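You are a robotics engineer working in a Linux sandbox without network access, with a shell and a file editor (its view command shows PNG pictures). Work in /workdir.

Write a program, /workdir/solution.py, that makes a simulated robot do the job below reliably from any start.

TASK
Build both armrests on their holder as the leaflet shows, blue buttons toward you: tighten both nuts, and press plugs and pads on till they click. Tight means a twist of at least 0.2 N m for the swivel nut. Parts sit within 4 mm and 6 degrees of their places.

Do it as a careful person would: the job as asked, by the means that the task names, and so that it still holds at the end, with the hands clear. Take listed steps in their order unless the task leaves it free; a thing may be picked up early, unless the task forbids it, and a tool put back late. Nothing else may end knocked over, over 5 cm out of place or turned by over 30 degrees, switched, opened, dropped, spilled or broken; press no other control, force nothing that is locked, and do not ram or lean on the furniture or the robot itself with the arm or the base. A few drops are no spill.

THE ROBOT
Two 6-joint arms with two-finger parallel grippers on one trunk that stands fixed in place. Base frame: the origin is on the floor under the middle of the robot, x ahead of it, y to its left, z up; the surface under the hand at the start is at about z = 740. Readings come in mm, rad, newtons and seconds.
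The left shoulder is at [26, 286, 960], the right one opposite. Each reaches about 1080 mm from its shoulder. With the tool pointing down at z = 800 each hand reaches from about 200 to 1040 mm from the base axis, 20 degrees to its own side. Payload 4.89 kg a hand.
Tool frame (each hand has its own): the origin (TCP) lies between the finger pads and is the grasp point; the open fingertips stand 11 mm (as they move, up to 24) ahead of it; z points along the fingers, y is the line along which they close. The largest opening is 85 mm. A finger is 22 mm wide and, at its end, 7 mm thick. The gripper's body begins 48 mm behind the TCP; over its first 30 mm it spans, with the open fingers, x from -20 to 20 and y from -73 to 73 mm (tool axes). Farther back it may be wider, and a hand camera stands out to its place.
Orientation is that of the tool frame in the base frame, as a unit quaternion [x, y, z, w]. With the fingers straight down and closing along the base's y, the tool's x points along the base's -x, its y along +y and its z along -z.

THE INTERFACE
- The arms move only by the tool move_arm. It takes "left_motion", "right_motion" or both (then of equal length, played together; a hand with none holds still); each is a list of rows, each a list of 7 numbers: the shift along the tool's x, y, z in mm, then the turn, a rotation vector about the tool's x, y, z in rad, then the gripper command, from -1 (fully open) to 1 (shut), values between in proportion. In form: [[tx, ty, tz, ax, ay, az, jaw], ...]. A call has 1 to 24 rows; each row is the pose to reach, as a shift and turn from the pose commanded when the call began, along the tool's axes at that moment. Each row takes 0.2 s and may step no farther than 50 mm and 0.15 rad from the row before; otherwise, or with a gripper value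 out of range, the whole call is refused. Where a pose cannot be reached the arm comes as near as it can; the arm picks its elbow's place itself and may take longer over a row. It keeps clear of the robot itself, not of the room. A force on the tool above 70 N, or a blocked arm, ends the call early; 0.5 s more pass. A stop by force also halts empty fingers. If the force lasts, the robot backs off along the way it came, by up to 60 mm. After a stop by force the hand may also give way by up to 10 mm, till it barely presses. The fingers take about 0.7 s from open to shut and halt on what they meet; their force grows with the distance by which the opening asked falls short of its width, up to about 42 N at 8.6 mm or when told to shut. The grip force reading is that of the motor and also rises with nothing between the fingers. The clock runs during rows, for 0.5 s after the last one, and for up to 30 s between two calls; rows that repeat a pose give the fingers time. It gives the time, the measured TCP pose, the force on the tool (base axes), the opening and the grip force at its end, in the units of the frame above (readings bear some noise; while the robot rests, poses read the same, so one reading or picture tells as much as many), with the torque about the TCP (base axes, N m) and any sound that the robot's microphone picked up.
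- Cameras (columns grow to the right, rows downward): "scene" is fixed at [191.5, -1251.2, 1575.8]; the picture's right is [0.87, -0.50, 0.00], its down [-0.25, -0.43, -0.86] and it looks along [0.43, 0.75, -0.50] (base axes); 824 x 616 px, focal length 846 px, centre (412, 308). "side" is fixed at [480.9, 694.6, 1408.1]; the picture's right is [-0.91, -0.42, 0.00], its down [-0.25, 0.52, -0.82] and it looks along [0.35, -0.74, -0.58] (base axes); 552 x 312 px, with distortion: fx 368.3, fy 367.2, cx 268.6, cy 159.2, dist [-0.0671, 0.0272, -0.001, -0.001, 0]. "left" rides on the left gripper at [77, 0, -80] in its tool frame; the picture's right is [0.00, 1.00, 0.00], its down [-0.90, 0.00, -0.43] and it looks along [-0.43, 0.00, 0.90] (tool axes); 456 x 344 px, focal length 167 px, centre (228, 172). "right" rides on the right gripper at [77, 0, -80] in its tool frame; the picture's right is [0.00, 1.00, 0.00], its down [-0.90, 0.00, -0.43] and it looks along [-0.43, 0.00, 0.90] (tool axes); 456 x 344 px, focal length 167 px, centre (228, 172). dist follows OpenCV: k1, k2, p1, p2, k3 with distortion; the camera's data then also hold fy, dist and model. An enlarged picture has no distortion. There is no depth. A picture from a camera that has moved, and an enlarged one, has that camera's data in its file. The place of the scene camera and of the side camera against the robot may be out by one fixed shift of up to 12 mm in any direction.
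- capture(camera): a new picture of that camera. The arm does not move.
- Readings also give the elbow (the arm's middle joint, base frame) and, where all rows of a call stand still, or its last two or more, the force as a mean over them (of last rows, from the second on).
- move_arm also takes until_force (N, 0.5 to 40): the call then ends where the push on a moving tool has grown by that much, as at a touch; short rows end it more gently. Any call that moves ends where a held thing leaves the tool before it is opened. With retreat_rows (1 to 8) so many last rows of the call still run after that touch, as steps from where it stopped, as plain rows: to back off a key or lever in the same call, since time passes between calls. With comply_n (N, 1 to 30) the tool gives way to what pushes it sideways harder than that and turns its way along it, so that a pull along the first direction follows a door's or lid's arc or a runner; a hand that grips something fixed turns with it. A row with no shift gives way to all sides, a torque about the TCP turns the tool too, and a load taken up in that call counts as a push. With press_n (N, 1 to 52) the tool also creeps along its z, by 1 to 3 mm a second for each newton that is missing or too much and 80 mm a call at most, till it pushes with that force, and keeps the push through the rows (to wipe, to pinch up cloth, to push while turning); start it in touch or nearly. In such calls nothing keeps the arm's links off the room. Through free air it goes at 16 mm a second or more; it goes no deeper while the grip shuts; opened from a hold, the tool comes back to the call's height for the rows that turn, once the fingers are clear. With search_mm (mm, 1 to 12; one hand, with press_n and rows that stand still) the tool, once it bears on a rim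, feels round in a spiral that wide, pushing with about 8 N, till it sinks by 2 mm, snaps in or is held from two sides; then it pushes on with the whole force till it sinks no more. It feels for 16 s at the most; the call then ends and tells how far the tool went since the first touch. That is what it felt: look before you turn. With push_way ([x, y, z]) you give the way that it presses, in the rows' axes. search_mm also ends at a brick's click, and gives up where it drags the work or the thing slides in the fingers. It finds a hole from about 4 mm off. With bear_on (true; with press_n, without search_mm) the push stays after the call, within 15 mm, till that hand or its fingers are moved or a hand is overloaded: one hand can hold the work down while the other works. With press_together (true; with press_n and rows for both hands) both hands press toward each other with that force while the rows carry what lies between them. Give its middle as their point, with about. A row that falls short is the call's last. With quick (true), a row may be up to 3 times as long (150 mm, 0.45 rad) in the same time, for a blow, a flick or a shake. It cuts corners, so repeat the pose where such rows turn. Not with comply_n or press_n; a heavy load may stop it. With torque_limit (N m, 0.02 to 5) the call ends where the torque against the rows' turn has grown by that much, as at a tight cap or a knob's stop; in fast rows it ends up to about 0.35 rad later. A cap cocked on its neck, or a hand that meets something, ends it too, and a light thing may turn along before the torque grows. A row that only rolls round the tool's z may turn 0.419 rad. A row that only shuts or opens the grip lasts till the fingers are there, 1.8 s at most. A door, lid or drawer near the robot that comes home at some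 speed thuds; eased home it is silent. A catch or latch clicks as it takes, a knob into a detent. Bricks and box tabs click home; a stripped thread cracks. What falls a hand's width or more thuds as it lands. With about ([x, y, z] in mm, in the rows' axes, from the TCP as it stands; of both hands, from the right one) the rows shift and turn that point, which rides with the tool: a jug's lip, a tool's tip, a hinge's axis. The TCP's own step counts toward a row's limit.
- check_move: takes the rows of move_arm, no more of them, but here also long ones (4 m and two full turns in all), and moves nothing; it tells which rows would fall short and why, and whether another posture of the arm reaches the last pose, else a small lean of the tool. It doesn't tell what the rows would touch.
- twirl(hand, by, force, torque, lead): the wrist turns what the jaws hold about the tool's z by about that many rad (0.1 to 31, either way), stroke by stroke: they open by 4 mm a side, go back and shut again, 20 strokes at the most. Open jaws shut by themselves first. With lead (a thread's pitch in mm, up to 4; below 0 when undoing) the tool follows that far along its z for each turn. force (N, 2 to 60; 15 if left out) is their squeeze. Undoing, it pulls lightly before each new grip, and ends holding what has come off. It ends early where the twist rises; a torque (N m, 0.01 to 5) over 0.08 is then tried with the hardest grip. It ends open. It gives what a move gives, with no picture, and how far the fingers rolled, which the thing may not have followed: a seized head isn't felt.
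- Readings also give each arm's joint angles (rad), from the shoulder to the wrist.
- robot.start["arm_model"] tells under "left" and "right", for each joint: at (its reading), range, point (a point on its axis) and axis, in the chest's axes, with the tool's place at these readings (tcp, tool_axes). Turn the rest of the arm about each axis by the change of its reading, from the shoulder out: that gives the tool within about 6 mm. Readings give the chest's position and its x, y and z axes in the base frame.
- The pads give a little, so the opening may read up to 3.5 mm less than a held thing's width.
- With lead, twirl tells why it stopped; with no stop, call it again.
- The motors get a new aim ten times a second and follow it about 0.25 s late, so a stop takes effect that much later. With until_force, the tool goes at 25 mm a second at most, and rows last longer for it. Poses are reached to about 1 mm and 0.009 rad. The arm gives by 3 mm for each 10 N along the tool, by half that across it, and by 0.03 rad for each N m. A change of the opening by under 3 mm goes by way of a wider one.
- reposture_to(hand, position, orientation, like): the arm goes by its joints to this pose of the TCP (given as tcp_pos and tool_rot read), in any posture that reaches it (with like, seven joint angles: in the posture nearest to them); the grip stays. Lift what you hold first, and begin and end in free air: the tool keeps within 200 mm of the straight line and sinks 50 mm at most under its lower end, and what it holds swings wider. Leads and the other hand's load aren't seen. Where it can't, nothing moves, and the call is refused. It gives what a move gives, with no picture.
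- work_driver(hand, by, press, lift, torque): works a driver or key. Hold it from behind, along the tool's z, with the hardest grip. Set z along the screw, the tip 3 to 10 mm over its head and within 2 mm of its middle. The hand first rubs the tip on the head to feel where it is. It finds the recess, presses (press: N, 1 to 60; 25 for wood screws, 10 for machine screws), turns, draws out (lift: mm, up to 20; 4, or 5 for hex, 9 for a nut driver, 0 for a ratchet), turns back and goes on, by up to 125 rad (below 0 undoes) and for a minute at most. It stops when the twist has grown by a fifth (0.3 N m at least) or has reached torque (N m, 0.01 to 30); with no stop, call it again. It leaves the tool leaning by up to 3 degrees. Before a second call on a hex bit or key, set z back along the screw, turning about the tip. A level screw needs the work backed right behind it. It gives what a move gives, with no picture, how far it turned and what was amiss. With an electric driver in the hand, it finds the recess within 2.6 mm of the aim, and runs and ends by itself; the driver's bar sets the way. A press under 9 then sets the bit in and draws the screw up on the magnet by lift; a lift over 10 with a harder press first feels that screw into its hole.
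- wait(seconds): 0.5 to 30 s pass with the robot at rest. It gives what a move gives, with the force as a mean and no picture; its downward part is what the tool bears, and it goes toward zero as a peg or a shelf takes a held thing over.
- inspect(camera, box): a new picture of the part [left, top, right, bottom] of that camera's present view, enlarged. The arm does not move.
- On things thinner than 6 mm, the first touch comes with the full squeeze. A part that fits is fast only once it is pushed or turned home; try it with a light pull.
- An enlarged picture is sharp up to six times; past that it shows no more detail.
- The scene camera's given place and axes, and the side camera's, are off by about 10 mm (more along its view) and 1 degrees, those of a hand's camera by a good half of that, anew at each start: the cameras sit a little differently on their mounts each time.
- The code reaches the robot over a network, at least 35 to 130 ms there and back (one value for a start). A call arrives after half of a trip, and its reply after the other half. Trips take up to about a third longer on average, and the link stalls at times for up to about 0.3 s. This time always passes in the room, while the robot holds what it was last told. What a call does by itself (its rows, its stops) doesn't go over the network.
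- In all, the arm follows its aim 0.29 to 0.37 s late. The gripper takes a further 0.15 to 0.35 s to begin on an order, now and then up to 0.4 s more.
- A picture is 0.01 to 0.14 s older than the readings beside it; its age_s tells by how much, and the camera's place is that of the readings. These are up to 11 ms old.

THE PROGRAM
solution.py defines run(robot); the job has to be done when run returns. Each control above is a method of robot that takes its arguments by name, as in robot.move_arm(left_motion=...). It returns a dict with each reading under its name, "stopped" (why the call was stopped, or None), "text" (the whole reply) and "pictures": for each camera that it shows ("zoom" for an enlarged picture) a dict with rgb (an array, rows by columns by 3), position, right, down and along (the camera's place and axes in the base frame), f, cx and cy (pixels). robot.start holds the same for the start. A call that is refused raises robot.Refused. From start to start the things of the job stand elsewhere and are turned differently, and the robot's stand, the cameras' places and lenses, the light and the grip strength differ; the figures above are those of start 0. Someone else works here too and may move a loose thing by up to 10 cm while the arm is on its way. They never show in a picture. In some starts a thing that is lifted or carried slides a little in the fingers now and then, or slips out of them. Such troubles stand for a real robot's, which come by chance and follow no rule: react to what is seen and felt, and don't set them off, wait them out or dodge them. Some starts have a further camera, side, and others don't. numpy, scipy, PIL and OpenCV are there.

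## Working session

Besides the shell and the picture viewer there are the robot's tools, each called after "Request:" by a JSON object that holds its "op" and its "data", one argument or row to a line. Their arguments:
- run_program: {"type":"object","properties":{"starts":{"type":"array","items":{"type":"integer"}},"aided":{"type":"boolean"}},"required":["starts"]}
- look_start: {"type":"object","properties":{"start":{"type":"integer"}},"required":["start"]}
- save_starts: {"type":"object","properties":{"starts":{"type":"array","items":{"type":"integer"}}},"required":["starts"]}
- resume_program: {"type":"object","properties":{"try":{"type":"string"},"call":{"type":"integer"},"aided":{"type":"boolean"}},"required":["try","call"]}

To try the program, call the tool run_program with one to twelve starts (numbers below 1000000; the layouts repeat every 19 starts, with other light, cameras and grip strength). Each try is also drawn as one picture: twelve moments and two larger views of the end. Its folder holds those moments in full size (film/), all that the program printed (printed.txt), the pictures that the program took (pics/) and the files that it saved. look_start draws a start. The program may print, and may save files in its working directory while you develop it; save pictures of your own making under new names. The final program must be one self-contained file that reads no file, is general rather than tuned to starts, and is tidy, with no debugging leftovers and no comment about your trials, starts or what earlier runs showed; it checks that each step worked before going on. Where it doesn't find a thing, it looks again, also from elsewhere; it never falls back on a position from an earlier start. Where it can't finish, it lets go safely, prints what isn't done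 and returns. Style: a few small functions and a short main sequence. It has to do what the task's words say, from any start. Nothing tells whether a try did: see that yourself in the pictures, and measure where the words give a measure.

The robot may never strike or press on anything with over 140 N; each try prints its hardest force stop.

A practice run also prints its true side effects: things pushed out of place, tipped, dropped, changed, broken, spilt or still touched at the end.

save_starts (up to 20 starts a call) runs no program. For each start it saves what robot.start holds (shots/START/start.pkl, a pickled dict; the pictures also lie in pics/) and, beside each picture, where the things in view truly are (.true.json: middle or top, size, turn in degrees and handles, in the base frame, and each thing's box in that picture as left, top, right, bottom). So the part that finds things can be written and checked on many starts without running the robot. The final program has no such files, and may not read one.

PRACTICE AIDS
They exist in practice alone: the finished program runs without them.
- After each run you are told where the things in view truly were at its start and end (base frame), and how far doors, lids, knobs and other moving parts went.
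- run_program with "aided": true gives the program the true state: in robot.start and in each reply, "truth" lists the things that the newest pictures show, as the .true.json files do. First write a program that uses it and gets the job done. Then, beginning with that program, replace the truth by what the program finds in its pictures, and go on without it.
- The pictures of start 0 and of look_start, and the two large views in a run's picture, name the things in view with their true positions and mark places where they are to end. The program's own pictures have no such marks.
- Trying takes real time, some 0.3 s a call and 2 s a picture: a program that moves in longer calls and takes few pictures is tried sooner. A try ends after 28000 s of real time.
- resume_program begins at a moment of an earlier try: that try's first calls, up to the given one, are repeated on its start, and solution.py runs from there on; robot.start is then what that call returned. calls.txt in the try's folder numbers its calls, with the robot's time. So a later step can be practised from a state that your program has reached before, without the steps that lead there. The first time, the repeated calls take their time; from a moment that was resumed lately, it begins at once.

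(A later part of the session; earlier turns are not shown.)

```bash
cd /workdir; ls -la . src dev; wc -l src/*.py; cat src/a_geo.py src/b_parts.py
```

```text
.:
total 60
drwxr-xr-x  8 agent agent  4096 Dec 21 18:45 .
drwxr-xr-x 22 root  root   4096 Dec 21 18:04 ..
drwxr-xr-x  2 agent agent  4096 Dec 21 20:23 dev
drwxr-xr-x  2 agent agent  4096 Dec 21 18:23 pics
drwxr-xr-x 38 agent agent  4096 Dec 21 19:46 runs
drwxr-xr-x 25 agent agent  4096 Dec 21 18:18 shots
-rw-r--r--  1 agent agent 26409 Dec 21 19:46 solution.py
drwxr-xr-x  2 agent agent  4096 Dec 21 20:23 src
drwxr-xr-x  3 agent agent  4096 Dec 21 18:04 start0

dev:
total 200
drwxr-xr-x 2 agent agent 4096 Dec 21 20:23 .
drwxr-xr-x 8 agent agent 4096 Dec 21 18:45 ..
-rw-r--r-- 1 agent agent  357 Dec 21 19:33 allv.py
-rw-r--r-- 1 agent agent 2627 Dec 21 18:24 ba0.py
-rw-r--r-- 1 agent agent 1900 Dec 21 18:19 base0.py
-rw-r--r-- 1 agent agent  988 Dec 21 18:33 cal0.py
-rw-r--r-- 1 agent agent 1494 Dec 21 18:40 cal1.py
-rw-r--r-- 1 agent agent 1150 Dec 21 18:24 cam.py
-rw-r--r-- 1 agent agent  944 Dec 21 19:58 col.py
-rw-r--r-- 1 agent agent 1204 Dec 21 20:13 find1.py
-rw-r--r-- 1 agent agent  176 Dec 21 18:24 fix0r.npy
-rw-r--r-- 1 agent agent 3837 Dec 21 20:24 found0.pkl
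-rw-r--r-- 1 agent agent 3837 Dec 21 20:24 found1.pkl
-rw-r--r-- 1 agent agent 3837 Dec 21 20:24 found10.pkl
-rw-r--r-- 1 agent agent 3837 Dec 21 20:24 found11.pkl
-rw-r--r-- 1 agent agent 3837 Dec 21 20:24 found12.pkl
-rw-r--r-- 1 agent agent 3837 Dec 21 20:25 found13.pkl
-rw-r--r-- 1 agent agent 3837 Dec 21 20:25 found14.pkl
-rw-r--r-- 1 agent agent 3837 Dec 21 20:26 found15.pkl
-rw-r--r-- 1 agent agent 3837 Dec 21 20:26 found16.pkl
-rw-r--r-- 1 agent agent 3837 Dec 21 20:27 found17.pkl
-rw-r--r-- 1 agent agent 3837 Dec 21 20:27 found18.pkl
-rw-r--r-- 1 agent agent 3837 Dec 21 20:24 found2.pkl
-rw-r--r-- 1 agent agent 3837 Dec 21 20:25 found3.pkl
-rw-r--r-- 1 agent agent 3837 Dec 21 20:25 found4.pkl
-rw-r--r-- 1 agent agent 3837 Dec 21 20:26 found5.pkl
-rw-r--r-- 1 agent agent 3837 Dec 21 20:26 found6.pkl
-rw-r--r-- 1 agent agent 3837 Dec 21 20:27 found7.pkl
-rw-r--r-- 1 agent agent 3837 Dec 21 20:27 found8.pkl
-rw-r--r-- 1 agent agent 3837 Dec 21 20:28 found9.pkl
-rw-r--r-- 1 agent agent  325 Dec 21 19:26 held.py
-rw-r--r-- 1 agent agent 1022 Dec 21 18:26 lay.py
-rw-r--r-- 1 agent agent 1085 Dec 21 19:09 leaf.py
-rw-r--r-- 1 agent agent  729 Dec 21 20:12 leaf2.py
-rw-r--r-- 1 agent agent 1336 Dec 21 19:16 load.py
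-rw-r--r-- 1 agent agent  172 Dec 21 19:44 log.sh
-rw-r--r-- 1 agent agent  256 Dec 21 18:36 m0r.npy
-rw-r--r-- 1 agent agent  256 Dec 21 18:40 m1r.npy
-rw-r--r-- 1 agent agent  819 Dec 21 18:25 o1.py
-rw-r--r-- 1 agent agent 1770 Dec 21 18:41 o2.py
-rw-r--r-- 1 agent agent 1267 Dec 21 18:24 orth0.py
-rw-r--r-- 1 agent agent 1535 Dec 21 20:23 plan1.py
-rw-r--r-- 1 agent agent  696 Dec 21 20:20 q.py
-rw-r--r-- 1 agent agent 3753 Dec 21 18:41 shapefit.py
-rw-r--r-- 1 agent agent 3497 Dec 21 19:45 shapefit2.py
-rw-r--r-- 1 agent agent  604 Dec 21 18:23 sheet.py
-rw-r--r-- 1 agent agent  425 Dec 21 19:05 showpics.py
-rw-r--r-- 1 agent agent  786 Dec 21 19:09 th.py
-rw-r--r-- 1 agent agent 6931 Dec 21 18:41 vis.py

src:
total 100
drwxr-xr-x 2 agent agent 4096 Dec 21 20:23 .
drwxr-xr-x 8 agent agent 4096 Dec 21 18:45 ..
-rw-r--r-- 1 agent agent 4969 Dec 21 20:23 a_geo.py
-rw-r--r-- 1 agent agent 4036 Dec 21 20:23 b_parts.py
-rw-r--r-- 1 agent agent 8087 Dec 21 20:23 c_view.py
-rw-r--r-- 1 agent agent 8613 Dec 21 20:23 d_arm.py
-rw-r--r-- 1 agent agent 3104 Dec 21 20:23 e_find.py
-rw-r--r-- 1 agent agent 5465 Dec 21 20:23 f_plan.py
-rw-r--r-- 1 agent agent 6705 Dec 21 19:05 m0.py
-rw-r--r-- 1 agent agent 2868 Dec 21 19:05 t4.py
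-rw-r--r-- 1 agent agent 4986 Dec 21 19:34 t_m2.py
-rw-r--r-- 1 agent agent 4533 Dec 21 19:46 t_m3.py
-rw-r--r-- 1 agent agent 6223 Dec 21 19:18 t_mech.py
-rw-r--r-- 1 agent agent 1937 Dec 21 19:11 t_survey.py
-rw-r--r-- 1 agent agent 6870 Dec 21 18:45 v0.py
  122 src/a_geo.py
   68 src/b_parts.py
  150 src/c_view.py
  167 src/d_arm.py
   72 src/e_find.py
  111 src/f_plan.py
  106 src/m0.py
   72 src/t4.py
   96 src/t_m2.py
   84 src/t_m3.py
  135 src/t_mech.py
   36 src/t_survey.py
  131 src/v0.py
 1350 total
"""Builds two armrests on their holder. Lengths are in mm, angles in degrees, poses are 4 x 4 matrices."""
from dataclasses import dataclass
from functools import lru_cache
from itertools import product

import cv2
import numpy as np
from numpy.linalg import inv, norm
from scipy.ndimage import maximum_filter
from scipy.spatial.transform import Rotation

TABLE = 739.7


class Setback(Exception):
    """A step went otherwise than planned: the robot has to look again before it goes on."""


# ---------------------------------------------------------------- geometry

def pose(x=0.0, y=0.0, z=0.0, yaw=0.0, pitch=0.0, roll=0.0):
    angles = np.radians([yaw, pitch, roll])
    (a, b, c), (u, v, w) = np.cos(angles), np.sin(angles)
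    return np.array([[a * b, a * v * w - u * c, a * v * c + u * w, x],
                     [u * b, u * v * w + a * c, u * v * c - a * w, y],
                     [-v, b * w, b * c, z], [0, 0, 0, 1]])


def apply(T, points):
    return np.asarray(points) @ T[:3, :3].T + T[:3, 3]


def raised(T, height):
    return pose(z=height) @ T


def unit(v):
    return v / (norm(v, axis=-1, keepdims=True) + 1e-9)


def twist(T):
    """Shift and rotation vector of a pose."""
    return np.r_[T[:3, 3], Rotation.from_matrix(T[:3, :3]).as_rotvec()]


def placed(position, rotation):
    T = np.eye(4)
    T[:3, 3], T[:3, :3] = position, rotation.as_matrix()
    return T


def between(A, B, share):
    step = share * twist(inv(A) @ B)
    return A @ placed(step[:3], Rotation.from_rotvec(step[3:]))


def ring(z, length, width=None, radius=None, x=0.0, y=0.0):
    """The 28 corners of a level rounded rectangle or circle."""
    width = width or length
    radius = radius or width / 2
    angle = np.radians(np.repeat([0, 90, 180, 270], 7) + np.tile(np.linspace(0.5, 89.5, 7), 4))
    c, s = np.cos(angle), np.sin(angle)
    return np.c_[x + np.sign(c) * (length / 2 - radius) + radius * c,
                 y + np.sign(s) * (width / 2 - radius) + radius * s, np.full(28, z)]


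def block(bottom, top, length, width=None, radius=None, x=0.0, y=0.0, bevel=0.0):
    width = width or length
    radius = radius or width / 2
    rings = [ring(z, length, width, radius, x, y) for z in (bottom, top - bevel)]
    if bevel:
        rings.append(ring(top, length - 2 * bevel, width - 2 * bevel, max(radius - bevel, 0.3), x, y))
    return rings


class Shape:
    """Convex solids, each a stack of rings, and marks: the rims of holes in faces that look up."""

    def __init__(self, solids, marks=(), sharp=True):
        edges, self.solids = [], []
        cap = np.tile([0, 0, 1.0], (1, 28, 1))
        for k, rings in enumerate(solids):
            V = np.array(rings)
            W = np.roll(V, -1, 1)
            side = unit(np.cross(W[:-1] - V[:-1] + W[1:] - V[1:], V[1:] - V[:-1]))
            N = np.concatenate([-cap, side, cap])
            flags = np.zeros((len(V), 28, 2)) + [0, k]
            edges.append(np.dstack([V[:-1], V[1:], side, np.roll(side, 1, 1), flags[1:]]))
            flags[-1, :, 0] = sharp
            edges.append(np.dstack([V, W, N[:-1], N[1:], flags]))
            D = (N * np.concatenate([V[:1], V[:-1], V[-1:]])).sum(-1)
            self.solids.append((N.reshape(-1, 3)[27:-27], D.ravel()[27:-27], V.reshape(-1, 3)))
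        edges += [np.c_[m, np.roll(m, -1, 0), cap[0], cap[0], np.tile([2, -1], (28, 1))] for m in marks]
        E = np.concatenate([e.reshape(-1, 14) for e in edges])
        length = norm(E[:, 3:6] - E[:, :3], axis=1)
        count = np.ceil(length / 1.5).astype(int).clip(1)
        share = np.concatenate([(np.arange(n) + 0.5) / n for n in count])[:, None]
        E = np.repeat(E, count, 0)
        self.points = E[:, :3] * (1 - share) + E[:, 3:6] * share
        self.tangent, self.sides = unit(E[:, 3:6] - E[:, :3]), (E[:, 6:9], E[:, 9:12])
        self.crease, self.owner = E[:, 12], E[:, 13]
        self.weight = np.repeat(length / count, count) * np.maximum(self.crease, 1)
        self.half = np.ptp(self.points, axis=0) / 2
        self.middle = self.points.min(0) + self.half
        self.radius = norm(self.points - self.middle, axis=1).max()
        self.skin = self.points[np.unique(np.round(self.points / 12), axis=0, return_index=True)[1]]

    def visible(self, eye):
        """Indices of the edge points that are seen from the eye."""
        sight = eye - self.points
        first, second = ((sight * side).sum(1) > 0 for side in self.sides)
        seen = np.flatnonzero((first != second) | (second & (self.crease > 0)))
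        for k, (N, D, _) in enumerate(self.solids):
            rate = sight[seen] @ N.T + 1e-9
            t = (D - 0.3 - self.points[seen] @ N.T) / rate
            hidden = np.where(rate < 0, t, 0).max(1).clip(0) < np.where(rate > 0, t, 1).min(1)
            seen = seen[~hidden | (self.owner[seen] == k)]
        return seen

    def distance(self, points):
        return np.min([(points @ N.T - D).max(1) for N, D, _ in self.solids], axis=0)


SHAPES = dict(
    holder=Shape([block(0, 11.2, 100, 254, 6)] + [block(11.2, 26, 8, y=y, bevel=2) for y in (-65, -37, 37, 65)],
                 [ring(12, 8.2, x=x, y=y) for x in (-39, 39) for y in (-116, 116)]),
    leaflet=Shape([[ring(0, 200, 420, 0.1, x=100), ring(257, 0.4, 420, 0.1, x=148.5)]]),
    column=Shape([block(0, 9, 49.8, 90.8, 7, y=-26.5), block(9, 112, 40.2, 19.7, 3.3, bevel=2.3)],
                 [ring(112, 34.8, 14.6, 0.1), ring(9, 9.1, y=-30), ring(9, 9.1, y=-58)]),
    collar=Shape([block(0, 15.3, 57.5, 33.7, 9.7)], [ring(15.3, 43.2, 21.2, 0.1)]),
    plug=Shape([block(9.7, 21, 44.8, 22.9, 4.1, bevel=2.9), block(0, 9.7, 33.9, 13.8, 1)]),
    sleeve=Shape([block(0, 76, 57, 35.3, 10),
                  [ring(76, 57, 35.3, 10), ring(113.5, 103.4, 45.4, 13.8), ring(122.7, 103.4, 45.4, 13.8)],
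                  block(122.7, 162, 8, bevel=1)], [ring(123, 17.6, 17.6, 0.1, x=-36.8)]),
    latch=Shape([block(1.2, 18.8, 15.7, 15.7, 1.3), block(18.8, 27, 7.9, bevel=1.4)]),
    disc=Shape([block(0.4, 7.1, 40)], [ring(7.1, 8.9)]),
    plate=Shape([block(0.3, 9.3, 149.3, 47.4, 14.6)] + [block(9.3, 18.3, 10, x=x, bevel=1.6) for x in (-60, 60)],
                [ring(9.3, 8.8, x=x) for x in (-37, 0, 37)]),
    spacer=Shape([block(0, 7.3, 22, bevel=0.6)], [ring(7.3, 10.4)]),
    nut=Shape([block(4.3, 13.7, 25.7, bevel=1.4), block(0, 4.3, 18.4)], [ring(13.7, 8.6), ring(13.7, 12.1)]),
    pad=Shape([[ring(z, 215 - 2 * inset, 57 - 2 * inset, 25 - inset) for z, inset in ((1, 0), (23.5, 0), (28, 3.5), (31.5, 11))]],
              sharp=False),
)


@dataclass
class Kind:
    """What is known of a kind of part besides its shape."""
    turns: int      # how many turns about its upright axis leave it looking the same
    tint: tuple     # lightness, redness and yellowness against the table
    base: str       # the part that it is lined up with
    height: float   # of its underside over the table, once in place
    entry: float    # how far it sinks from the first touch
    pinches: tuple  # x and z of the point pinched, turn of the closing line, width, depth of the fingertips
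    falls: tuple    # pitch and roll of the ways in which it may lie besides upright
    drop: float = 0.0   # how far over its place the fingers have to let it go
    ahead: float = 0.0  # its place along x, from the armrest's axis


ROUND = 24
SIDES = ((0, 90), (0, -90), (90, 0), (-90, 0))
KINDS = dict(
    column=Kind(1, (-0.65, 0, 0), "holder", 12, 14,
                ((0, 90, 0, 20, 16), (0, 90, 90, 40, 16), (0, 52, 0, 20, 12), (0, 52, 90, 40, 10)),
                ((93, 0), (-93, 0), (0, -95), (0, 121))),
    collar=Kind(2, (-0.4, 0, 0), "column", 22, 102, ((0, 8, 0, 34, 5), (0, 8, 90, 58, 5)), SIDES[::2], drop=34),
    plug=Kind(2, (0.3, 0, 0), "column", 114, 10, ((0, 15, 0, 23, 4.5), (0, 15, 90, 45, 4.5)), (*SIDES[::2], (0, 180))),
    sleeve=Kind(1, (-0.6, 0, 0), "column", 38, 97,
                ((0, 116, 0, 46, 18), (0, 55, 0, 35.5, 10), (0, 48, 90, 57.5, 10), (0, 144, 0, 8, 10), (0, 144, 90, 8, 10)),
                ((0, 92.6), (0, -92.6), (101.6, 0), (-101.6, 0))),
    latch=Kind(4, (-0.4, 0.43, 0.42), "sleeve", 149.5, 12.5, ((0, 14, 0, 16, 3.5), (0, 14, 90, 16, 3.5)), SIDES[:1],
               drop=3.5, ahead=-37),
    disc=Kind(ROUND, (0.25, 0, 0), "sleeve", 162, 38, ((0, 6, 0, 40, 4.5),), SIDES[:1]),
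    plate=Kind(2, (-0.2, 0, -0.04), "sleeve", 170, 30, tuple((x, 7, 0, 48, 5.5) for x in (0, -30, 30)),
               ((0, 180), (0, 157), (0, 90))),
    spacer=Kind(ROUND, (-0.2, 0.17, 0.55), "plate", 180, 20, ((0, 6, 0, 22, 4.5),), SIDES[:1]),
    nut=Kind(ROUND, (-0.45, 0.62, 0.09), "plate", 194.5, 5.5, ((0, 10, 0, 25.5, 5.5),), ((0, 90), (0, 180))),
    pad=Kind(2, (-0.75, 0, 0), "plate", 180, 9.5, ((0, 14, 0, 58, 10), (0, 21, 0, 58, 7), (-45, 14, 0, 58, 10), (45, 14, 0, 58, 10)),
             ((0, 180), (0, 90))),
)


@dataclass(eq=False)
class Thing:
    name: str
    T: np.ndarray

    @property
    def middle(self):
        return apply(self.T, SHAPES[self.name].middle)
```

```bash
cd /workdir; cat src/c_view.py src/d_arm.py
```

```text
# ---------------------------------------------------------------- seeing

def edge_field(rgb):
    """Edge strength, with the edge's direction doubled, as two channels."""
    rgb = rgb.astype(np.float32)
    grey = rgb.mean(2, keepdims=True)
    smooth = cv2.GaussianBlur(grey + 2 * (rgb - grey), (0, 0), 0.8)
    Z = ((cv2.Scharr(smooth, -1, 1, 0) + 1j * cv2.Scharr(smooth, -1, 0, 1)) ** 2).mean(-1) / 1024
    Z /= (cv2.GaussianBlur(grey, (0, 0), 8) + 30) ** 2
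    Z /= (np.abs(Z) + 0.02 ** 2) ** 0.8
    Z = np.dstack([Z.real, Z.imag]).astype(np.float32)
    return 2.5 * (Z - cv2.GaussianBlur(Z, (0, 0), 3))


def doubled(normal):
    return np.c_[normal[:, 0] ** 2 - normal[:, 1] ** 2, 2 * normal[:, 0] * normal[:, 1]]


class View:
    """A picture and its camera's pose, corrected by the camera's mount."""

    def __init__(self, picture, mount):
        axes = np.array([picture["right"], picture["down"], picture["along"]]).T
        self.given = placed(picture["position"], Rotation.from_matrix(axes))
        self.T = self.given @ mount
        self.focal, self.centre = picture["f"], np.array([picture["cx"], picture["cy"]]) - 0.5
        self.rgb = np.asarray(picture["rgb"])
        self.field, self.unknown = edge_field(self.rgb), np.ones(self.rgb.shape[:2], np.uint8)

    def project(self, points, T=np.eye(4)):
        q = apply(inv(self.T) @ T, points)
        return self.centre + self.focal * q[..., :2] / np.maximum(q[..., 2:], 1)

    def holds(self, pixels):
        return ((pixels > 3) & (pixels < np.array(self.rgb.shape[1::-1]) - 4)).all(-1)

    def shows(self, name, T):
        return self.holds(self.project(SHAPES[name].skin, T)).mean() > 0.3

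    def explain(self, thing):
        """Wipes out the edges of a known thing; of the leaflet, its drawings too."""
        shape = SHAPES[thing.name]
        pixels = self.project(shape.points[shape.visible((inv(thing.T) @ self.T)[:3, 3])], thing.T).round().astype(np.int32)
        if thing.name == "leaflet":
            cv2.fillConvexPoly(self.unknown, cv2.convexHull(pixels), 0)
        for pixel in pixels[self.holds(pixels)].tolist():
            cv2.circle(self.unknown, pixel, 2, 0, -1)
        self.field *= self.unknown[..., None]

    def match(self, shape, T, reach):
        """For the shape's visible edge points: the nearest picture edge, its normal, a weight and its strength."""
        seen = shape.visible((inv(T) @ self.T)[:3, 3])
        points = shape.points[seen]
        pixels = self.project(points, T)
        along = self.project(points + shape.tangent[seen], T) - pixels
        normal = unit(along) @ [[0, 1], [-1, 0]]
        steps = np.arange(-reach - 1, reach + 1.01, 0.2)
        probes = (pixels + steps[:, None, None] * normal).astype(np.float32)
        edge = (cv2.remap(self.field, probes, None, cv2.INTER_LINEAR) * doubled(normal)).sum(-1)
        peak = (edge[1:-1] > edge[:-2]) & (edge[1:-1] >= edge[2:])
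        edge = edge[1:-1] * peak * np.exp(-0.5 * (steps[1:-1, None] / reach) ** 2)
        weight = shape.weight[seen] * norm(along, axis=1) * self.holds(pixels) / 3
        return points, pixels + steps[edge.argmax(0) + 1, None] * normal, normal, weight, edge.max(0).clip(0, 1)


def refine(scene, sigma, reaches):
    """Fits x, of prior spread sigma, so that the (view, shape, pose) of scene(x) lie on the pictures' edges."""
    sigma = np.array(sigma, float)
    x, free = np.zeros(len(sigma)), np.flatnonzero(sigma)
    for reach in reaches:
        found = [view.match(shape, T, reach) for view, shape, T in scene(x)]

        def misfit(x):
            return np.concatenate([((view.project(points, T) - pixels) * normal).sum(1)
                                   for (view, _, T), (points, pixels, normal, _, _) in zip(scene(x), found)])

        length, strength = (np.concatenate([match[k] for match in found]) for k in (3, 4))
        error = misfit(x)
        slope = np.array([(misfit(x + d) - error) / 0.01 for d in 0.01 * np.eye(len(x))[free]])
        step, prior = np.zeros(len(free)), sigma[free] ** -2
        for _ in range(5):
            weighted = slope * length * strength / (1 + ((error + step @ slope) / (0.4 * reach)) ** 2)
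            step = -np.linalg.solve(weighted @ slope.T + np.diag(prior), weighted @ error + prior * x[free])
        x[free] += step
    return x, length @ strength / (length.sum() + 1e-9)


def fit(views, name, T, sigma, reaches=(6, 4, 2.5, 1.5, 1.5)):
    """Refines a thing's pose by shifts and turns in the base's axes; gives it with a score."""
    shape = SHAPES[name]
    pivot = pose(*apply(T, shape.middle))
    local = inv(pivot) @ T
    x, score = refine(lambda x: [(view, shape, pivot @ pose(*x) @ local) for view in views], sigma, reaches)
    return pivot @ pose(*x) @ local, score


def from_above(views, corner, size, cell, z):
    """The views' edges, laid on a level grid at height z and averaged."""
    total, count = np.zeros((*size, 2), np.float32), np.full(size, 0.3, np.float32)
    grid = np.dstack([corner + cell * np.indices(size)[::-1].transpose(1, 2, 0), np.full(size, z)])
    for view in views:
        pixels = view.project(grid).astype(np.float32)
        inside = view.holds(pixels)
        if inside.any():
            box = tuple(slice(i.min(), i.max() + 1) for i in np.nonzero(inside))
            blur = 0.4 * cell * view.focal / (view.T[2, 3] - z)
            flat = cv2.remap(cv2.GaussianBlur(view.rgb, (0, 0), blur), pixels[box], None, cv2.INTER_LINEAR,
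                             borderMode=cv2.BORDER_REPLICATE)
            unknown = cv2.remap(view.unknown, pixels[box], None, cv2.INTER_NEAREST)
            total[box] += edge_field(flat) * (inside[box] * unknown)[..., None]
            count += inside
    return total / count[..., None]


def candidates(views, name, rests, area, number):
    """The poses in the area at which the thing's outline, seen from above, matches best."""
    shape = SHAPES[name]
    cell = np.clip(shape.radius / 16, 1.5, 5)
    rim = int(shape.radius / cell) + 2
    rows, columns = ((area[1] - area[0])[::-1] / cell).astype(int)
    level = lru_cache(None)(lambda k: from_above(views, area[0] - rim * cell, (rows + 2 * rim, columns + 2 * rim),
                                                 cell, TABLE + 2 * cell * k))
    strength = lru_cache(None)(lambda k, turn: level(k) @ np.float32([np.cos(turn * np.pi / 6), np.sin(turn * np.pi / 6)]))
    best, which = np.zeros((rows, columns), np.float32), np.zeros((rows, columns), int)
    for index, rest in enumerate(rests):
        seen = shape.visible(apply(inv(rest), [0, 0, 3000]))
        along = shape.tangent[seen] @ rest[:2, :3].T
        weight = np.cumsum(shape.weight[seen] * norm(along, axis=1))
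        picks = np.searchsorted(weight, (np.arange(80) + 0.5) / 80 * weight[-1])
        total = np.zeros_like(best)
        for (x, y, z), (u, v) in zip(apply(rest, shape.points[seen[picks]]), along[picks]):
            edges = strength(round((z - TABLE) / (2 * cell)), round(np.arctan2(u, -v) * 12 / np.pi) % 12)
            total += edges[rim + round(y / cell):, rim + round(x / cell):][:rows, :columns]
        which[total > best] = index
        best = np.maximum(best, total)
    peaks = np.argwhere((best == maximum_filter(best, 11)) & (best > 0))
    peaks = sorted(peaks, key=lambda peak: -best[tuple(peak)])[:number]
    return [pose(*(area[0] + cell * peak[::-1])) @ rests[which[tuple(peak)]] for peak in peaks]


def colour(view, name, T):
    """A thing's lightness, redness and yellowness against the table around it."""
    mask = np.zeros(view.rgb.shape[:2], np.uint8)
    cv2.fillConvexPoly(mask, cv2.convexHull(view.project(SHAPES[name].solids[0][2], T).round().astype(np.int32)), 1)
    if not 0 < mask.mean() < 0.9:
        return np.zeros(3)
    inside, around = (np.log(view.rgb[where][::3] + 20.0) @ [[1 / 3, 1, 0], [1 / 3, -1, 1], [1 / 3, 0, -1]]
                      for where in (mask > 0, cv2.dilate(mask, np.ones((141, 141))) > mask))
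    return np.median(inside, 0) - np.r_[np.median(around[:, 0]), np.percentile(around[:, 1:], 25, axis=0)]

# ---------------------------------------------------------------- moving

OPEN = 85.0
CAMERA = placed([77, 0, -80], Rotation.from_matrix([[0, -0.9022, -0.4312], [1, 0, 0], [0, -0.4312, 0.9022]]))


def fingertip(opening):
    """How far the fingertips stand ahead of the TCP."""
    return np.sqrt(57.5 ** 2 - (opening / 2 - 5.5) ** 2) - 33


@lru_cache(None)
def hand_balls(opening):
    """Rows of x, y, z and radius that cover the gripper and its camera, in the tool's frame."""
    y, z = opening / 2, fingertip(opening)
    finger = [(x, y + out, z - back, 2.5) for x in (-11, 0, 11) for out in (0, 7) for back in (2.5, 12, 22)]
    finger += [(0, y + 13, z - 32, 14), (0, y / 2 + 36, z - 56, 20), (0, 52, -72, 23)]
    finger += [(x, out, -56, 8) for x in (-12, 0, 12) for out in (0, 14, 28)]
    body = [(0, 0, -back, 42) for back in (105, 140, 175, 210, 270)]
    body += [(-36, 0, -100, 26), (82, 0, -97, 26), (50, 0, -115, 18)]
    return np.r_[finger, np.multiply(finger, [1, -1, 1, 1]), body]


def posture(side, T):
    """For tool poses: the reach to spare, the arm's bearing, the last joint's angle and points along the links."""
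    shoulder = np.array([60, 420 * side, 960])
    wrist = T[..., :3, 3] - 242 * T[..., :3, 2]
    x, y = wrist[..., 0] - shoulder[0], wrist[..., 1] - shoulder[1]
    bearing = np.arctan2(y, x) + np.arcsin(134 * side / np.hypot(x, y).clip(135))
    across = np.stack([-np.sin(bearing), np.cos(bearing), 0 * bearing], -1)
    ahead = unit(np.cross(T[..., :3, 2], across))
    roll = np.arctan2((T[..., :3, 1] * ahead).sum(-1), -(T[..., :3, 0] * ahead).sum(-1))
    bend = wrist - 100 * ahead
    end = bend + 134 * side * across
    span = norm(end - shoulder, axis=-1)
    rise = np.sqrt((817 ** 2 - span ** 2).clip(0))[..., None] / 2
    elbow = (shoulder + end) / 2 + rise * np.cross(unit(end - shoulder), across)
    links = [wrist, (wrist + bend) / 2, bend, (bend + end) / 2] + [end + (elbow - end) * k / 7 for k in range(8)]
    return 817 - span, np.degrees(bearing), np.degrees(roll), np.stack(links, -2)


def within_reach(side, T):
    """The poses, drawn toward the shoulder as far as the arm needs."""
    T = np.array(T)
    for _ in range(4):
        lack = (2 - posture(side, T)[0]).clip(0)
        T[..., :2, 3] -= lack[..., None] * unit(T[..., :2, 3] - [60, 420 * side])
    return T


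def sweep(side, A, B):
    """Closely spaced poses from A to B, turning the way round that the wrist allows."""
    start = Rotation.from_matrix(A[:3, :3])
    turn = Rotation.from_matrix(B[:3, :3]) * start.inv()
    yaw = 2 * np.arctan2(*turn.as_quat()[2:])
    swing = (Rotation.from_rotvec([0, 0, -yaw]) * turn).as_rotvec()
    _, bearing, roll, _ = posture(side, np.array([A, B]))
    yaw += 2 * np.pi * round((np.diff(bearing - roll)[0] - np.degrees(yaw)) / 360)
    shift = B[:3, 3] - A[:3, 3]
    share = np.linspace(0, 1, 2 + int(max(norm(shift) / 12, np.hypot(yaw, norm(swing)) / 0.04)))[:, None]
    path = np.tile(A, (len(share), 1, 1))
    path[:, :3, 3] += share * shift
    path[:, :3, :3] = (Rotation.from_rotvec(share * [0, 0, yaw]) * Rotation.from_rotvec(share * swing) * start).as_matrix()
    return within_reach(side, path)


def gaps(side, poses, opening, things, load=None):
    """For tool poses: the room left over the table, that of the arm's thick parts alone, and to each thing."""
    local = hand_balls(round(opening))
    if load is not None:
        local = np.r_[local, np.c_[load, np.zeros(len(load))]]
    links = posture(side, poses)[3]
    centres = np.concatenate([local[:, :3] @ poses[:, :3, :3].transpose(0, 2, 1) + poses[:, None, :3, 3], links], 1)
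    radii = np.r_[local[:, 3], np.full(links.shape[1], 50)]
    height = centres[..., 2] - radii - TABLE
    rows = [height.min(1), height[:, radii > 15].min(1)]
    for thing in things:
        shape, inside = SHAPES[thing.name], apply(inv(thing.T), centres)
        gap = norm((np.abs(inside - shape.middle) - shape.half).clip(0), axis=-1) - radii
        near = gap < 25
        gap[near] = np.maximum(shape.distance(inside[near]) - radii[near.nonzero()[1]], np.where(gap[near] > 0, gap[near], -99))
        rows.append(gap.min(1))
    return np.array(rows)


def route(side, A, B, opening, things, load=None):
    """The lowest clear way from A to B, as three legs: up, across and down."""
    @lru_cache(None)
    def climb(at_end, rise):
        low = B if at_end else A
        leg = sweep(side, low, within_reach(side, raised(low, rise)))
        room = gaps(side, leg, opening, things, load)
        return leg if (room >= np.minimum(room[:, :1], 4) - 0.5).all() else None

    rises = (0, 25, 50, 80, 120, 170, 220, 280, 340)
    for margin in (22, 8):
        for first, last in sorted(product(rises, rises), key=lambda pair: sum(pair) + max(pair)):
            up, down = climb(False, first), climb(True, last)
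            if up is not None and down is not None:
                across = sweep(side, up[-1], down[-1])
                if np.abs(posture(side, across)[2]).max() < 174 and gaps(side, across, opening, things, load).min() > margin:
                    return [up, across, down[::-1]]
    raise Setback("there is no clear way for the arm")


class Arm:
    def __init__(self, robot, name, side):
        self.robot, self.name, self.side = robot, name, side
        self.opening, self.mount, self.heard = OPEN, np.eye(4), ""
        self.read(robot.start)
        self.aim = self.T

    def read(self, reply):
        self.T = placed(reply[self.name + "_tcp_pos"], Rotation.from_quat(reply[self.name + "_tool_rot"]))
        self.width, self.force = reply[self.name + "_grip_width"], np.array(reply[self.name + "_ft_force"])
        self.heard += "".join(line for line in reply["text"].splitlines() if line.startswith("heard"))
        return reply

    def play(self, poses, **options):
        """Runs the poses as rows, and tells whether they ran without a stop."""
        for k in range(0, len(poses), 20):
            batch = poses[k:k + 20]
            rows = [[*twist(inv(self.aim) @ T).tolist(), float(1 - 2 * self.opening / OPEN)] for T in batch]
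            if self.read(self.robot.move_arm(**{self.name + "_motion": rows}, **options))["stopped"]:
                self.aim = self.T
                return False
            self.aim = batch[-1]
        self.aim = between(self.aim, self.T, 1 if {"press_n", "comply_n"} & set(options) else 0.35)
        return True

    def follow(self, legs, step=45, rest=0, **options):
        """Runs along closely spaced poses in rows of up to step mm, pausing between the legs."""
        poses, last = [], self.aim
        for leg in (leg for leg in legs if len(legs) == 1 or not np.allclose(leg[0], leg[-1], atol=0.01)):
            poses += poses[-1:]
            for T, following in zip(leg, [*leg[1:], None]):
                jump = None if following is None else twist(inv(last) @ following)
                if jump is None or norm(jump[:3]) > step or norm(jump[3:]) > 0.13:
                    count = int(np.ceil(norm(T[:3, 3] - last[:3, 3]) / step))
                    poses += [between(last, T, k / count) for k in range(1, count)] + [T]
                    last = T
        return self.play(poses + [last] * (rest or not poses), **options)

    def go(self, goal, step=45, rest=0, **options):
        return self.follow([sweep(self.side, self.aim, goal)], step, rest, **options)

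    def grip(self, opening):
        self.opening = min(opening, OPEN)
        return self.play([self.aim])

    def view(self, point, radius):
        """A picture of the hand's camera, enlarged to show that far round the point."""
        q = apply(inv(self.T @ CAMERA), point)
        half = np.array([228 / 172, 1]) * np.clip(167 * radius * norm(q) / q[2] ** 2, 29, 172)
        centre = np.clip([228, 172] + 167 * q[:2] / q[2], half, [456, 344] - half)
        reply = self.robot.inspect(camera=self.name, box=[*(centre - half).tolist(), *(centre + half).tolist()])
        return View(reply["pictures"]["zoom"], self.mount)


def sight_pose(side, point, distance, turn=0, lean=-10, off=8):
    """A tool pose whose camera sees the point beside the fingers; it leans outward as far as reach needs."""
    bearing = np.degrees(np.arctan2(point[1] - 420 * side, point[0] - 60)) + 8 * side
    T = pose(0, 0, 0, bearing + turn, 180 - lean - off) @ pose(z=-distance) @ pose(pitch=off) @ inv(pose(*CAMERA[:3, 3]))
    options = [pose(*point, bearing, -more) @ pose(yaw=-bearing) @ T for more in range(0, 62, 2)]
    return next((T for T in options if posture(side, T)[0] > 10), within_reach(side, options[-1]))
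```

```bash
cd /workdir; cat src/e_find.py src/f_plan.py; cat dev/plan1.py dev/load.py dev/find1.py
```

```text
# ---------------------------------------------------------------- finding things

WORKTOP = np.array([[380.0, -760.0], [1200.0, 620.0]])
UPRIGHT = ((0, 0),)


def rests(name, tilts, step=6):
    """The thing lying on the table with its middle over the origin, at each of the tilts and all turns."""
    shape, poses = SHAPES[name], []
    for tilt in tilts:
        T = pose(0, 0, 0, 0, *tilt)
        T[:3, 3] = [*-apply(T, shape.middle)[:2], TABLE - any(tilt) * apply(T, shape.points)[:, 2].min()]
        turns = KINDS[name].turns if name in KINDS and not any(tilt) else 1
        poses += [pose(yaw=yaw) @ T for yaw in np.arange(0, 360 / turns, step)]
    return poses


def is_upright(T):
    return T[2, 2] > 0.9


def spread(name, T, shift, rise=0.0, tilt=0.0):
    """How far a fit may move a thing; a round one that stands upright has no turn to find."""
    return shift, shift, rise, shift * (not (name in KINDS and KINDS[name].turns == ROUND and abs(T[2, 2]) > 0.9)), tilt, tilt


def likeness(view, name, T):
    """How well the picture shows that thing there, by its outline and its colour."""
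    _, _, _, length, strength = view.match(SHAPES[name], T, 1.5)
    score = length @ strength / (length.sum() + 1e-9)
    score *= min(1, 1.3 * view.holds(view.project(SHAPES[name].skin, T)).mean())
    if name in KINDS:
        tint = np.array(KINDS[name].tint)
        slack = [0.25 + abs(tint[2]), 0.11, 0.14] + 0.38 * np.abs(tint)
        score /= 1 + (((colour(view, name, T) - tint) / slack) ** 6).sum()
    return score


def judge(views, name, T, shift=4.0, reaches=(4, 2.5, 1.5, 1.5)):
    """Fits a thing in the views that show it, and gives its pose and its likeness in the best of them."""
    views = [view for view in views if view.shows(name, T)]
    if not views:
        return T, 0.0
    T, _ = fit(views, name, T, spread(name, T, shift), reaches)
    return T, max(likeness(view, name, T) for view in views)


def about_turn(name, T):
    pivot = pose(*apply(T, SHAPES[name].middle))
    return pivot @ pose(yaw=180) @ inv(pivot) @ T


def overlaps(thing, things):
    return any((SHAPES[other.name].distance(apply(inv(other.T) @ thing.T, SHAPES[thing.name].skin)) < 0).mean() > 0.15
               for other in things)


def search(views, name, tilts, area=WORKTOP):
    """The likely poses of a part, each with its likeness, the best first."""
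    guesses = candidates(views, name, rests(name, tilts, 6 if len(tilts) == 1 else 10), area, 8)
    if name in ("sleeve", "column"):
        guesses += [about_turn(name, T) for T in guesses[:3]]
    return sorted((judge(views, name, T) for T in guesses), key=lambda guess: -guess[1])


def find_leaflet(views, holder):
    turned = [pose(z=TABLE, yaw=yaw) @ pose(x=-100) for yaw in range(-24, 25, 2)]
    guesses = candidates(views, "leaflet", turned, holder.middle[:2] + [[180, -250], [480, 250]], 12)
    return max((fit([view for view in views if view.holds(view.project(SHAPES["leaflet"].skin, T)).any()],
                    "leaflet", T, (10, 10, 0, 3), (9, 6, 4, 2, 1.5)) for T in guesses), key=lambda guess: guess[1])


# ---------------------------------------------------------------- planning

SLACK = 12.0


@dataclass
class Move:
    """A part's way to a goal: the arm's side, the tool's pose in the part's frame and the width held."""
    cost: float
    side: int
    thing: Thing
    goal: np.ndarray
    grasp: np.ndarray
    width: float


def backed(T, share=1.0):
    """The pose from which the hand goes in to T, and to which it withdraws."""
    return raised(T, 25 * share) @ pose(z=-50 * share)


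@lru_cache(None)
def grasps(name):
    """For each pinch of a part: its width, the tool's poses in the part's frame and their costs."""
    kind, found = KINDS[name], []
    options = np.array(list(product(range(0, 360, 15 if kind.turns == ROUND else 180),
                                    (-5, 5, *range(-180, 180, 10)), (0, -7, 7), (1, 0.7, 0.45))))
    for rank, (x, z, turn, width, depth) in enumerate(kind.pinches):
        poses = [pose(x, 0, z, turn + yaw, 180 - lean) @ pose(aside, 0, share * depth - fingertip(width))
                 for yaw, lean, aside, share in options]
        found.append((width, np.array(poses), 3 * rank + 0.4 * np.abs(options[:, 2]) + 12 * (1 - options[:, 3])))
    return found


def effort(side, poses, opening, things, rise=30):
    """What it costs to go in to each of these tool poses and to lift from it; infinite where it can't be done."""
    samples = np.array([poses, raised(poses, rise), backed(poses, 0.4), backed(poses)])
    spare, _, roll, _ = posture(side, samples)
    lean, roll = np.degrees(np.arccos(-poses[:, 2, 2].clip(-1, 1))), np.abs(roll).max(0)
    possible = (spare.min(0) > 4) & (roll < 166) & (lean < 76) & (np.abs(poses[:, 2, 1]) < 0.35)
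    cost = np.where(possible, 0.15 * lean + (roll / 120) ** 2, np.inf)
    if possible.any():
        room = gaps(side, samples[:, possible].reshape(-1, 4, 4), opening, things).reshape(2 + len(things), 4, -1).min(1)
        cost[possible] += np.where(room.min(0) > 0.8, ((14 - room[1:]).clip(0) ** 2).sum(0) / 20, np.inf)
    return cost


def lever(name, T, poses):
    """How far the part's weight hangs beside the line on which the fingers close."""
    return np.abs(np.cross(apply(T, SHAPES[name].middle) - poses[:, :3, 3], poses[:, :3, 1])[:, 2])


def pickups(side, thing, things):
    """For each pinch: its width and the grasps that can take the part up, with their costs, the best first."""
    near = [other for other in things if norm(other.middle - thing.middle) < 330 + SHAPES[other.name].radius]
    for width, G, cost in grasps(thing.name):
        cost = cost + 0.15 * lever(thing.name, thing.T, thing.T @ G) + effort(side, thing.T @ G, width + SLACK, near)
        best = np.argsort(cost)[:min(400, np.isfinite(cost).sum())]
        if len(best):
            yield width, G[best], cost[best]


def plan(side, thing, goals, things, rise=30):
    """The easiest move of a part to one of the goals, or None."""
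    others, moves = [other for other in things if other is not thing], []
    for width, G, cost in pickups(side, thing, things):
        poses = (np.array(goals)[:, None] @ G).reshape(-1, 4, 4)
        turn = np.degrees(np.arccos((np.trace(np.array(goals)[:, :3, :3] @ thing.T[:3, :3].T, axis1=1, axis2=2) / 2 - 0.5).clip(-1, 1)))
        cost = (cost + 0.01 * turn[:, None]).ravel()
        best = np.argsort(cost + effort(side, poses, width + SLACK, [], rise))[:300]
        cost = cost[best] + effort(side, poses[best], width + SLACK, others, rise)
        goal, grasp = divmod(best[cost.argmin()], len(G))
        moves.append(Move(cost.min(), side, thing, goals[goal], G[grasp], width))
    return cheapest(moves)


def cheapest(moves):
    return min((move for move in moves if move and move.cost < np.inf), key=lambda move: move.cost, default=None)


def free_spots(thing, things, side):
    """Places on the table, near the part, that have room for it and for the hand of that side."""
    spots = np.array(list(product(range(500, 960, 25), range(-600, 490, 25), [TABLE + 10])))
    reach = norm(spots[:, :2] - [60, 420 * side], axis=1)
    cost = norm(spots - thing.middle, axis=1) + 20 * (np.abs(reach - 630) - 170).clip(0)
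    radius = SHAPES[thing.name].radius
    for other in things:
        if other is not thing:
            points = apply(other.T, SHAPES[other.name].skin)
            room = norm(spots[:, None, :2] - points[:, :2], axis=-1).min(1)
            tall = points[:, 2].max() > TABLE + 60 or other.name == "holder"
            cost += 10 * (max(radius + 35, 130 * tall) - room).clip(0) + 1e4 * (room < radius + 8)
    chosen = []
    for spot in spots[np.argsort(cost)[:(cost < 1e4).sum()]]:
        if len(chosen) < 4 and all(norm(spot - other) > 110 for other in chosen):
            chosen.append(spot)
    return [pose(*spot[:2]) for spot in chosen]


def restaging(thing, things, side):
    """A move that stands the part upright on a free spot within that side's reach, or at least tips it that way."""
    steps = [tilt for tilt in KINDS[thing.name].falls if pose(0, 0, 0, 0, *tilt)[2, 2] > thing.T[2, 2] + 0.3]
    for tilts in (UPRIGHT, steps) if steps else (UPRIGHT,):
        for spot in free_spots(thing, things, side):
            goals = [spot @ pose(yaw=yaw) @ rest for rest in rests(thing.name, tilts, 360) for yaw in range(0, 360, 30)]
            move = cheapest(plan(arm_side, thing, goals, things) for arm_side in (1, -1))
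            if move:
                return move
    return None
exec(open('/workdir/dev/load.py').read())
def seat(H,name,side):
    k=KINDS[name]; return H@pose(k.ahead,95*side,k.height,(90-90*side)*(name=='column'))
def desc(m):
    a,b=m.thing.T@m.grasp,m.goal@m.grasp
    return f"{m.cost:.0f}(w{m.width:.0f} L{np.degrees(np.arccos(-a[2,2])):.0f}/{np.degrees(np.arccos(-b[2,2].clip(-1,1))):.0f})"
for lay in map(int,sys.argv[1:]):
    t0=time.process_time(); things=[Thing(n,T) for n,T in pickle.load(open(f'/workdir/dev/found{lay}.pkl','rb'))]
    H=things[0].T.copy(); H[2,3]=TABLE; loose=things[2:]; line=''
    for name,k in KINDS.items():
        line+=' '+name[:4]
        for side in (-1,1):
            th=max((t for t in loose if t.name==name),key=lambda t:t.middle[1]*side)
            S=seat(H,name,side); goals=[raised(S,k.drop)@pose(yaw=360*i/k.turns) for i in range(k.turns)]
            m=plan(side,th,goals,things,k.entry+20-k.drop)
            if not m:
                m=restaging(th,things,side)
                if m:
                    line+=' STAGE'+desc(m)+str(m.goal[:2,3].round()); th.T=m.goal; m=plan(side,th,goals,things,k.entry+20-k.drop)
            if m:
                if m.cost>22: line+=' '+desc(m)
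                try: legs=route(side,th.T@m.grasp,raised(m.goal,k.entry+20-k.drop)@m.grasp,m.width,[t for t in things if t is not th],apply(inv(m.grasp),SHAPES[name].skin))
                except Setback: line+=' NOROUTE'
            else: line+=f' NONE{side}'
            loose.remove(th); th.T=S
    print(lay,line,f'{time.process_time()-t0:.0f}s',flush=True)
import sys,pickle,time,glob,json; sys.path.insert(0,'/workdir/dev')
import os
exec(''.join(open('/workdir/src/'+f).read() for f in ('a_geo.py','b_parts.py','c_view.py','d_arm.py','e_find.py','f_plan.py') if os.path.exists('/workdir/src/'+f)))
from sheet import sheet
np.set_printoptions(precision=1,suppress=True,linewidth=170)
def load(start):
    O=pickle.load(open(glob.glob(f'/workdir/runs/01[23]_start{start}/views.pkl')[0],'rb')); E=O[-1]
    return [View(p,E[p['arm']]) for p in O if p['tag']=='survey'],E,O
def truth(start):
    out=[]
    for t in json.load(open(f'/workdir/shots/{start%19}/pics/000_scene.true.json'))['things']:
        n=t['name'].split()[-1]
        out.append((n,pose(*t['centre'][:2],TABLE,t['yaw']-90)@pose(0,26.6) if n=='column' else pose(*t['centre'][:2],TABLE,t['yaw']+90)))
    return out
def draw(view, name, T, scale=1, colour=(0,255,0), im=None):
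    shape=SHAPES[name]
    if im is None: im = cv2.resize(view.rgb, None, fx=scale, fy=scale, interpolation=cv2.INTER_CUBIC)
    uv=view.project(shape.points[shape.visible((inv(T)@view.T)[:3,3])],T)
    for u in (uv[view.holds(uv)] + 0.5) * scale - 0.5:
        cv2.circle(im, (int(u[0] * 16), int(u[1] * 16)), 6, colour, -1, cv2.LINE_AA, 4)
    return im
def six(T): return np.r_[T[:3,3],Rotation.from_matrix(T[:3,:3]).as_euler('ZYX',degrees=True)]
exec(open('/workdir/dev/load.py').read())
np.set_printoptions(precision=2)
for s in map(int,sys.argv[1:]):
    t0=time.process_time()
    V,E,O=load(s); H=Thing('holder',E['H']); things=[H]
    for v in V: v.explain(H)
    L,sc=find_leaflet(V,H); print(s,'leaflet',six(inv(H.T)@L)[:4].round(0),round(sc,2),end='')
    things.append(Thing('leaflet',L))
    for v in V: v.explain(things[-1])
    tr=truth(s); line=''
    for n in 'pad sleeve column plate collar disc nut spacer latch plug'.split():
        got=[];rej=0
        for T,sc in search(V,n,UPRIGHT):
            th=Thing(n,T)
            if overlaps(th,things): continue
            if len(got)==2: rej=sc; break
            got.append(sc); things.append(th)
            for v in V: v.explain(th)
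        line+=f' {n[:3]} {min(got):.2f}/{rej:.2f}'
    print(line,f'{time.process_time()-t0:.0f}s')
    for n,T in tr:
        th=min((t for t in things if t.name==n),key=lambda t:norm(t.T[:3,3]-T[:3,3])); e=six(inv(T)@th.T); p=360/KINDS[n].turns
        if norm(e[:3])>3 or (KINDS[n].turns!=ROUND and abs((e[3]+p/2)%p-p/2)>5): print('    BAD',n,T[:2,3],e)
    pickle.dump([(t.name,t.T) for t in things],open(f'/workdir/dev/found{s%19}.pkl','wb'))
```

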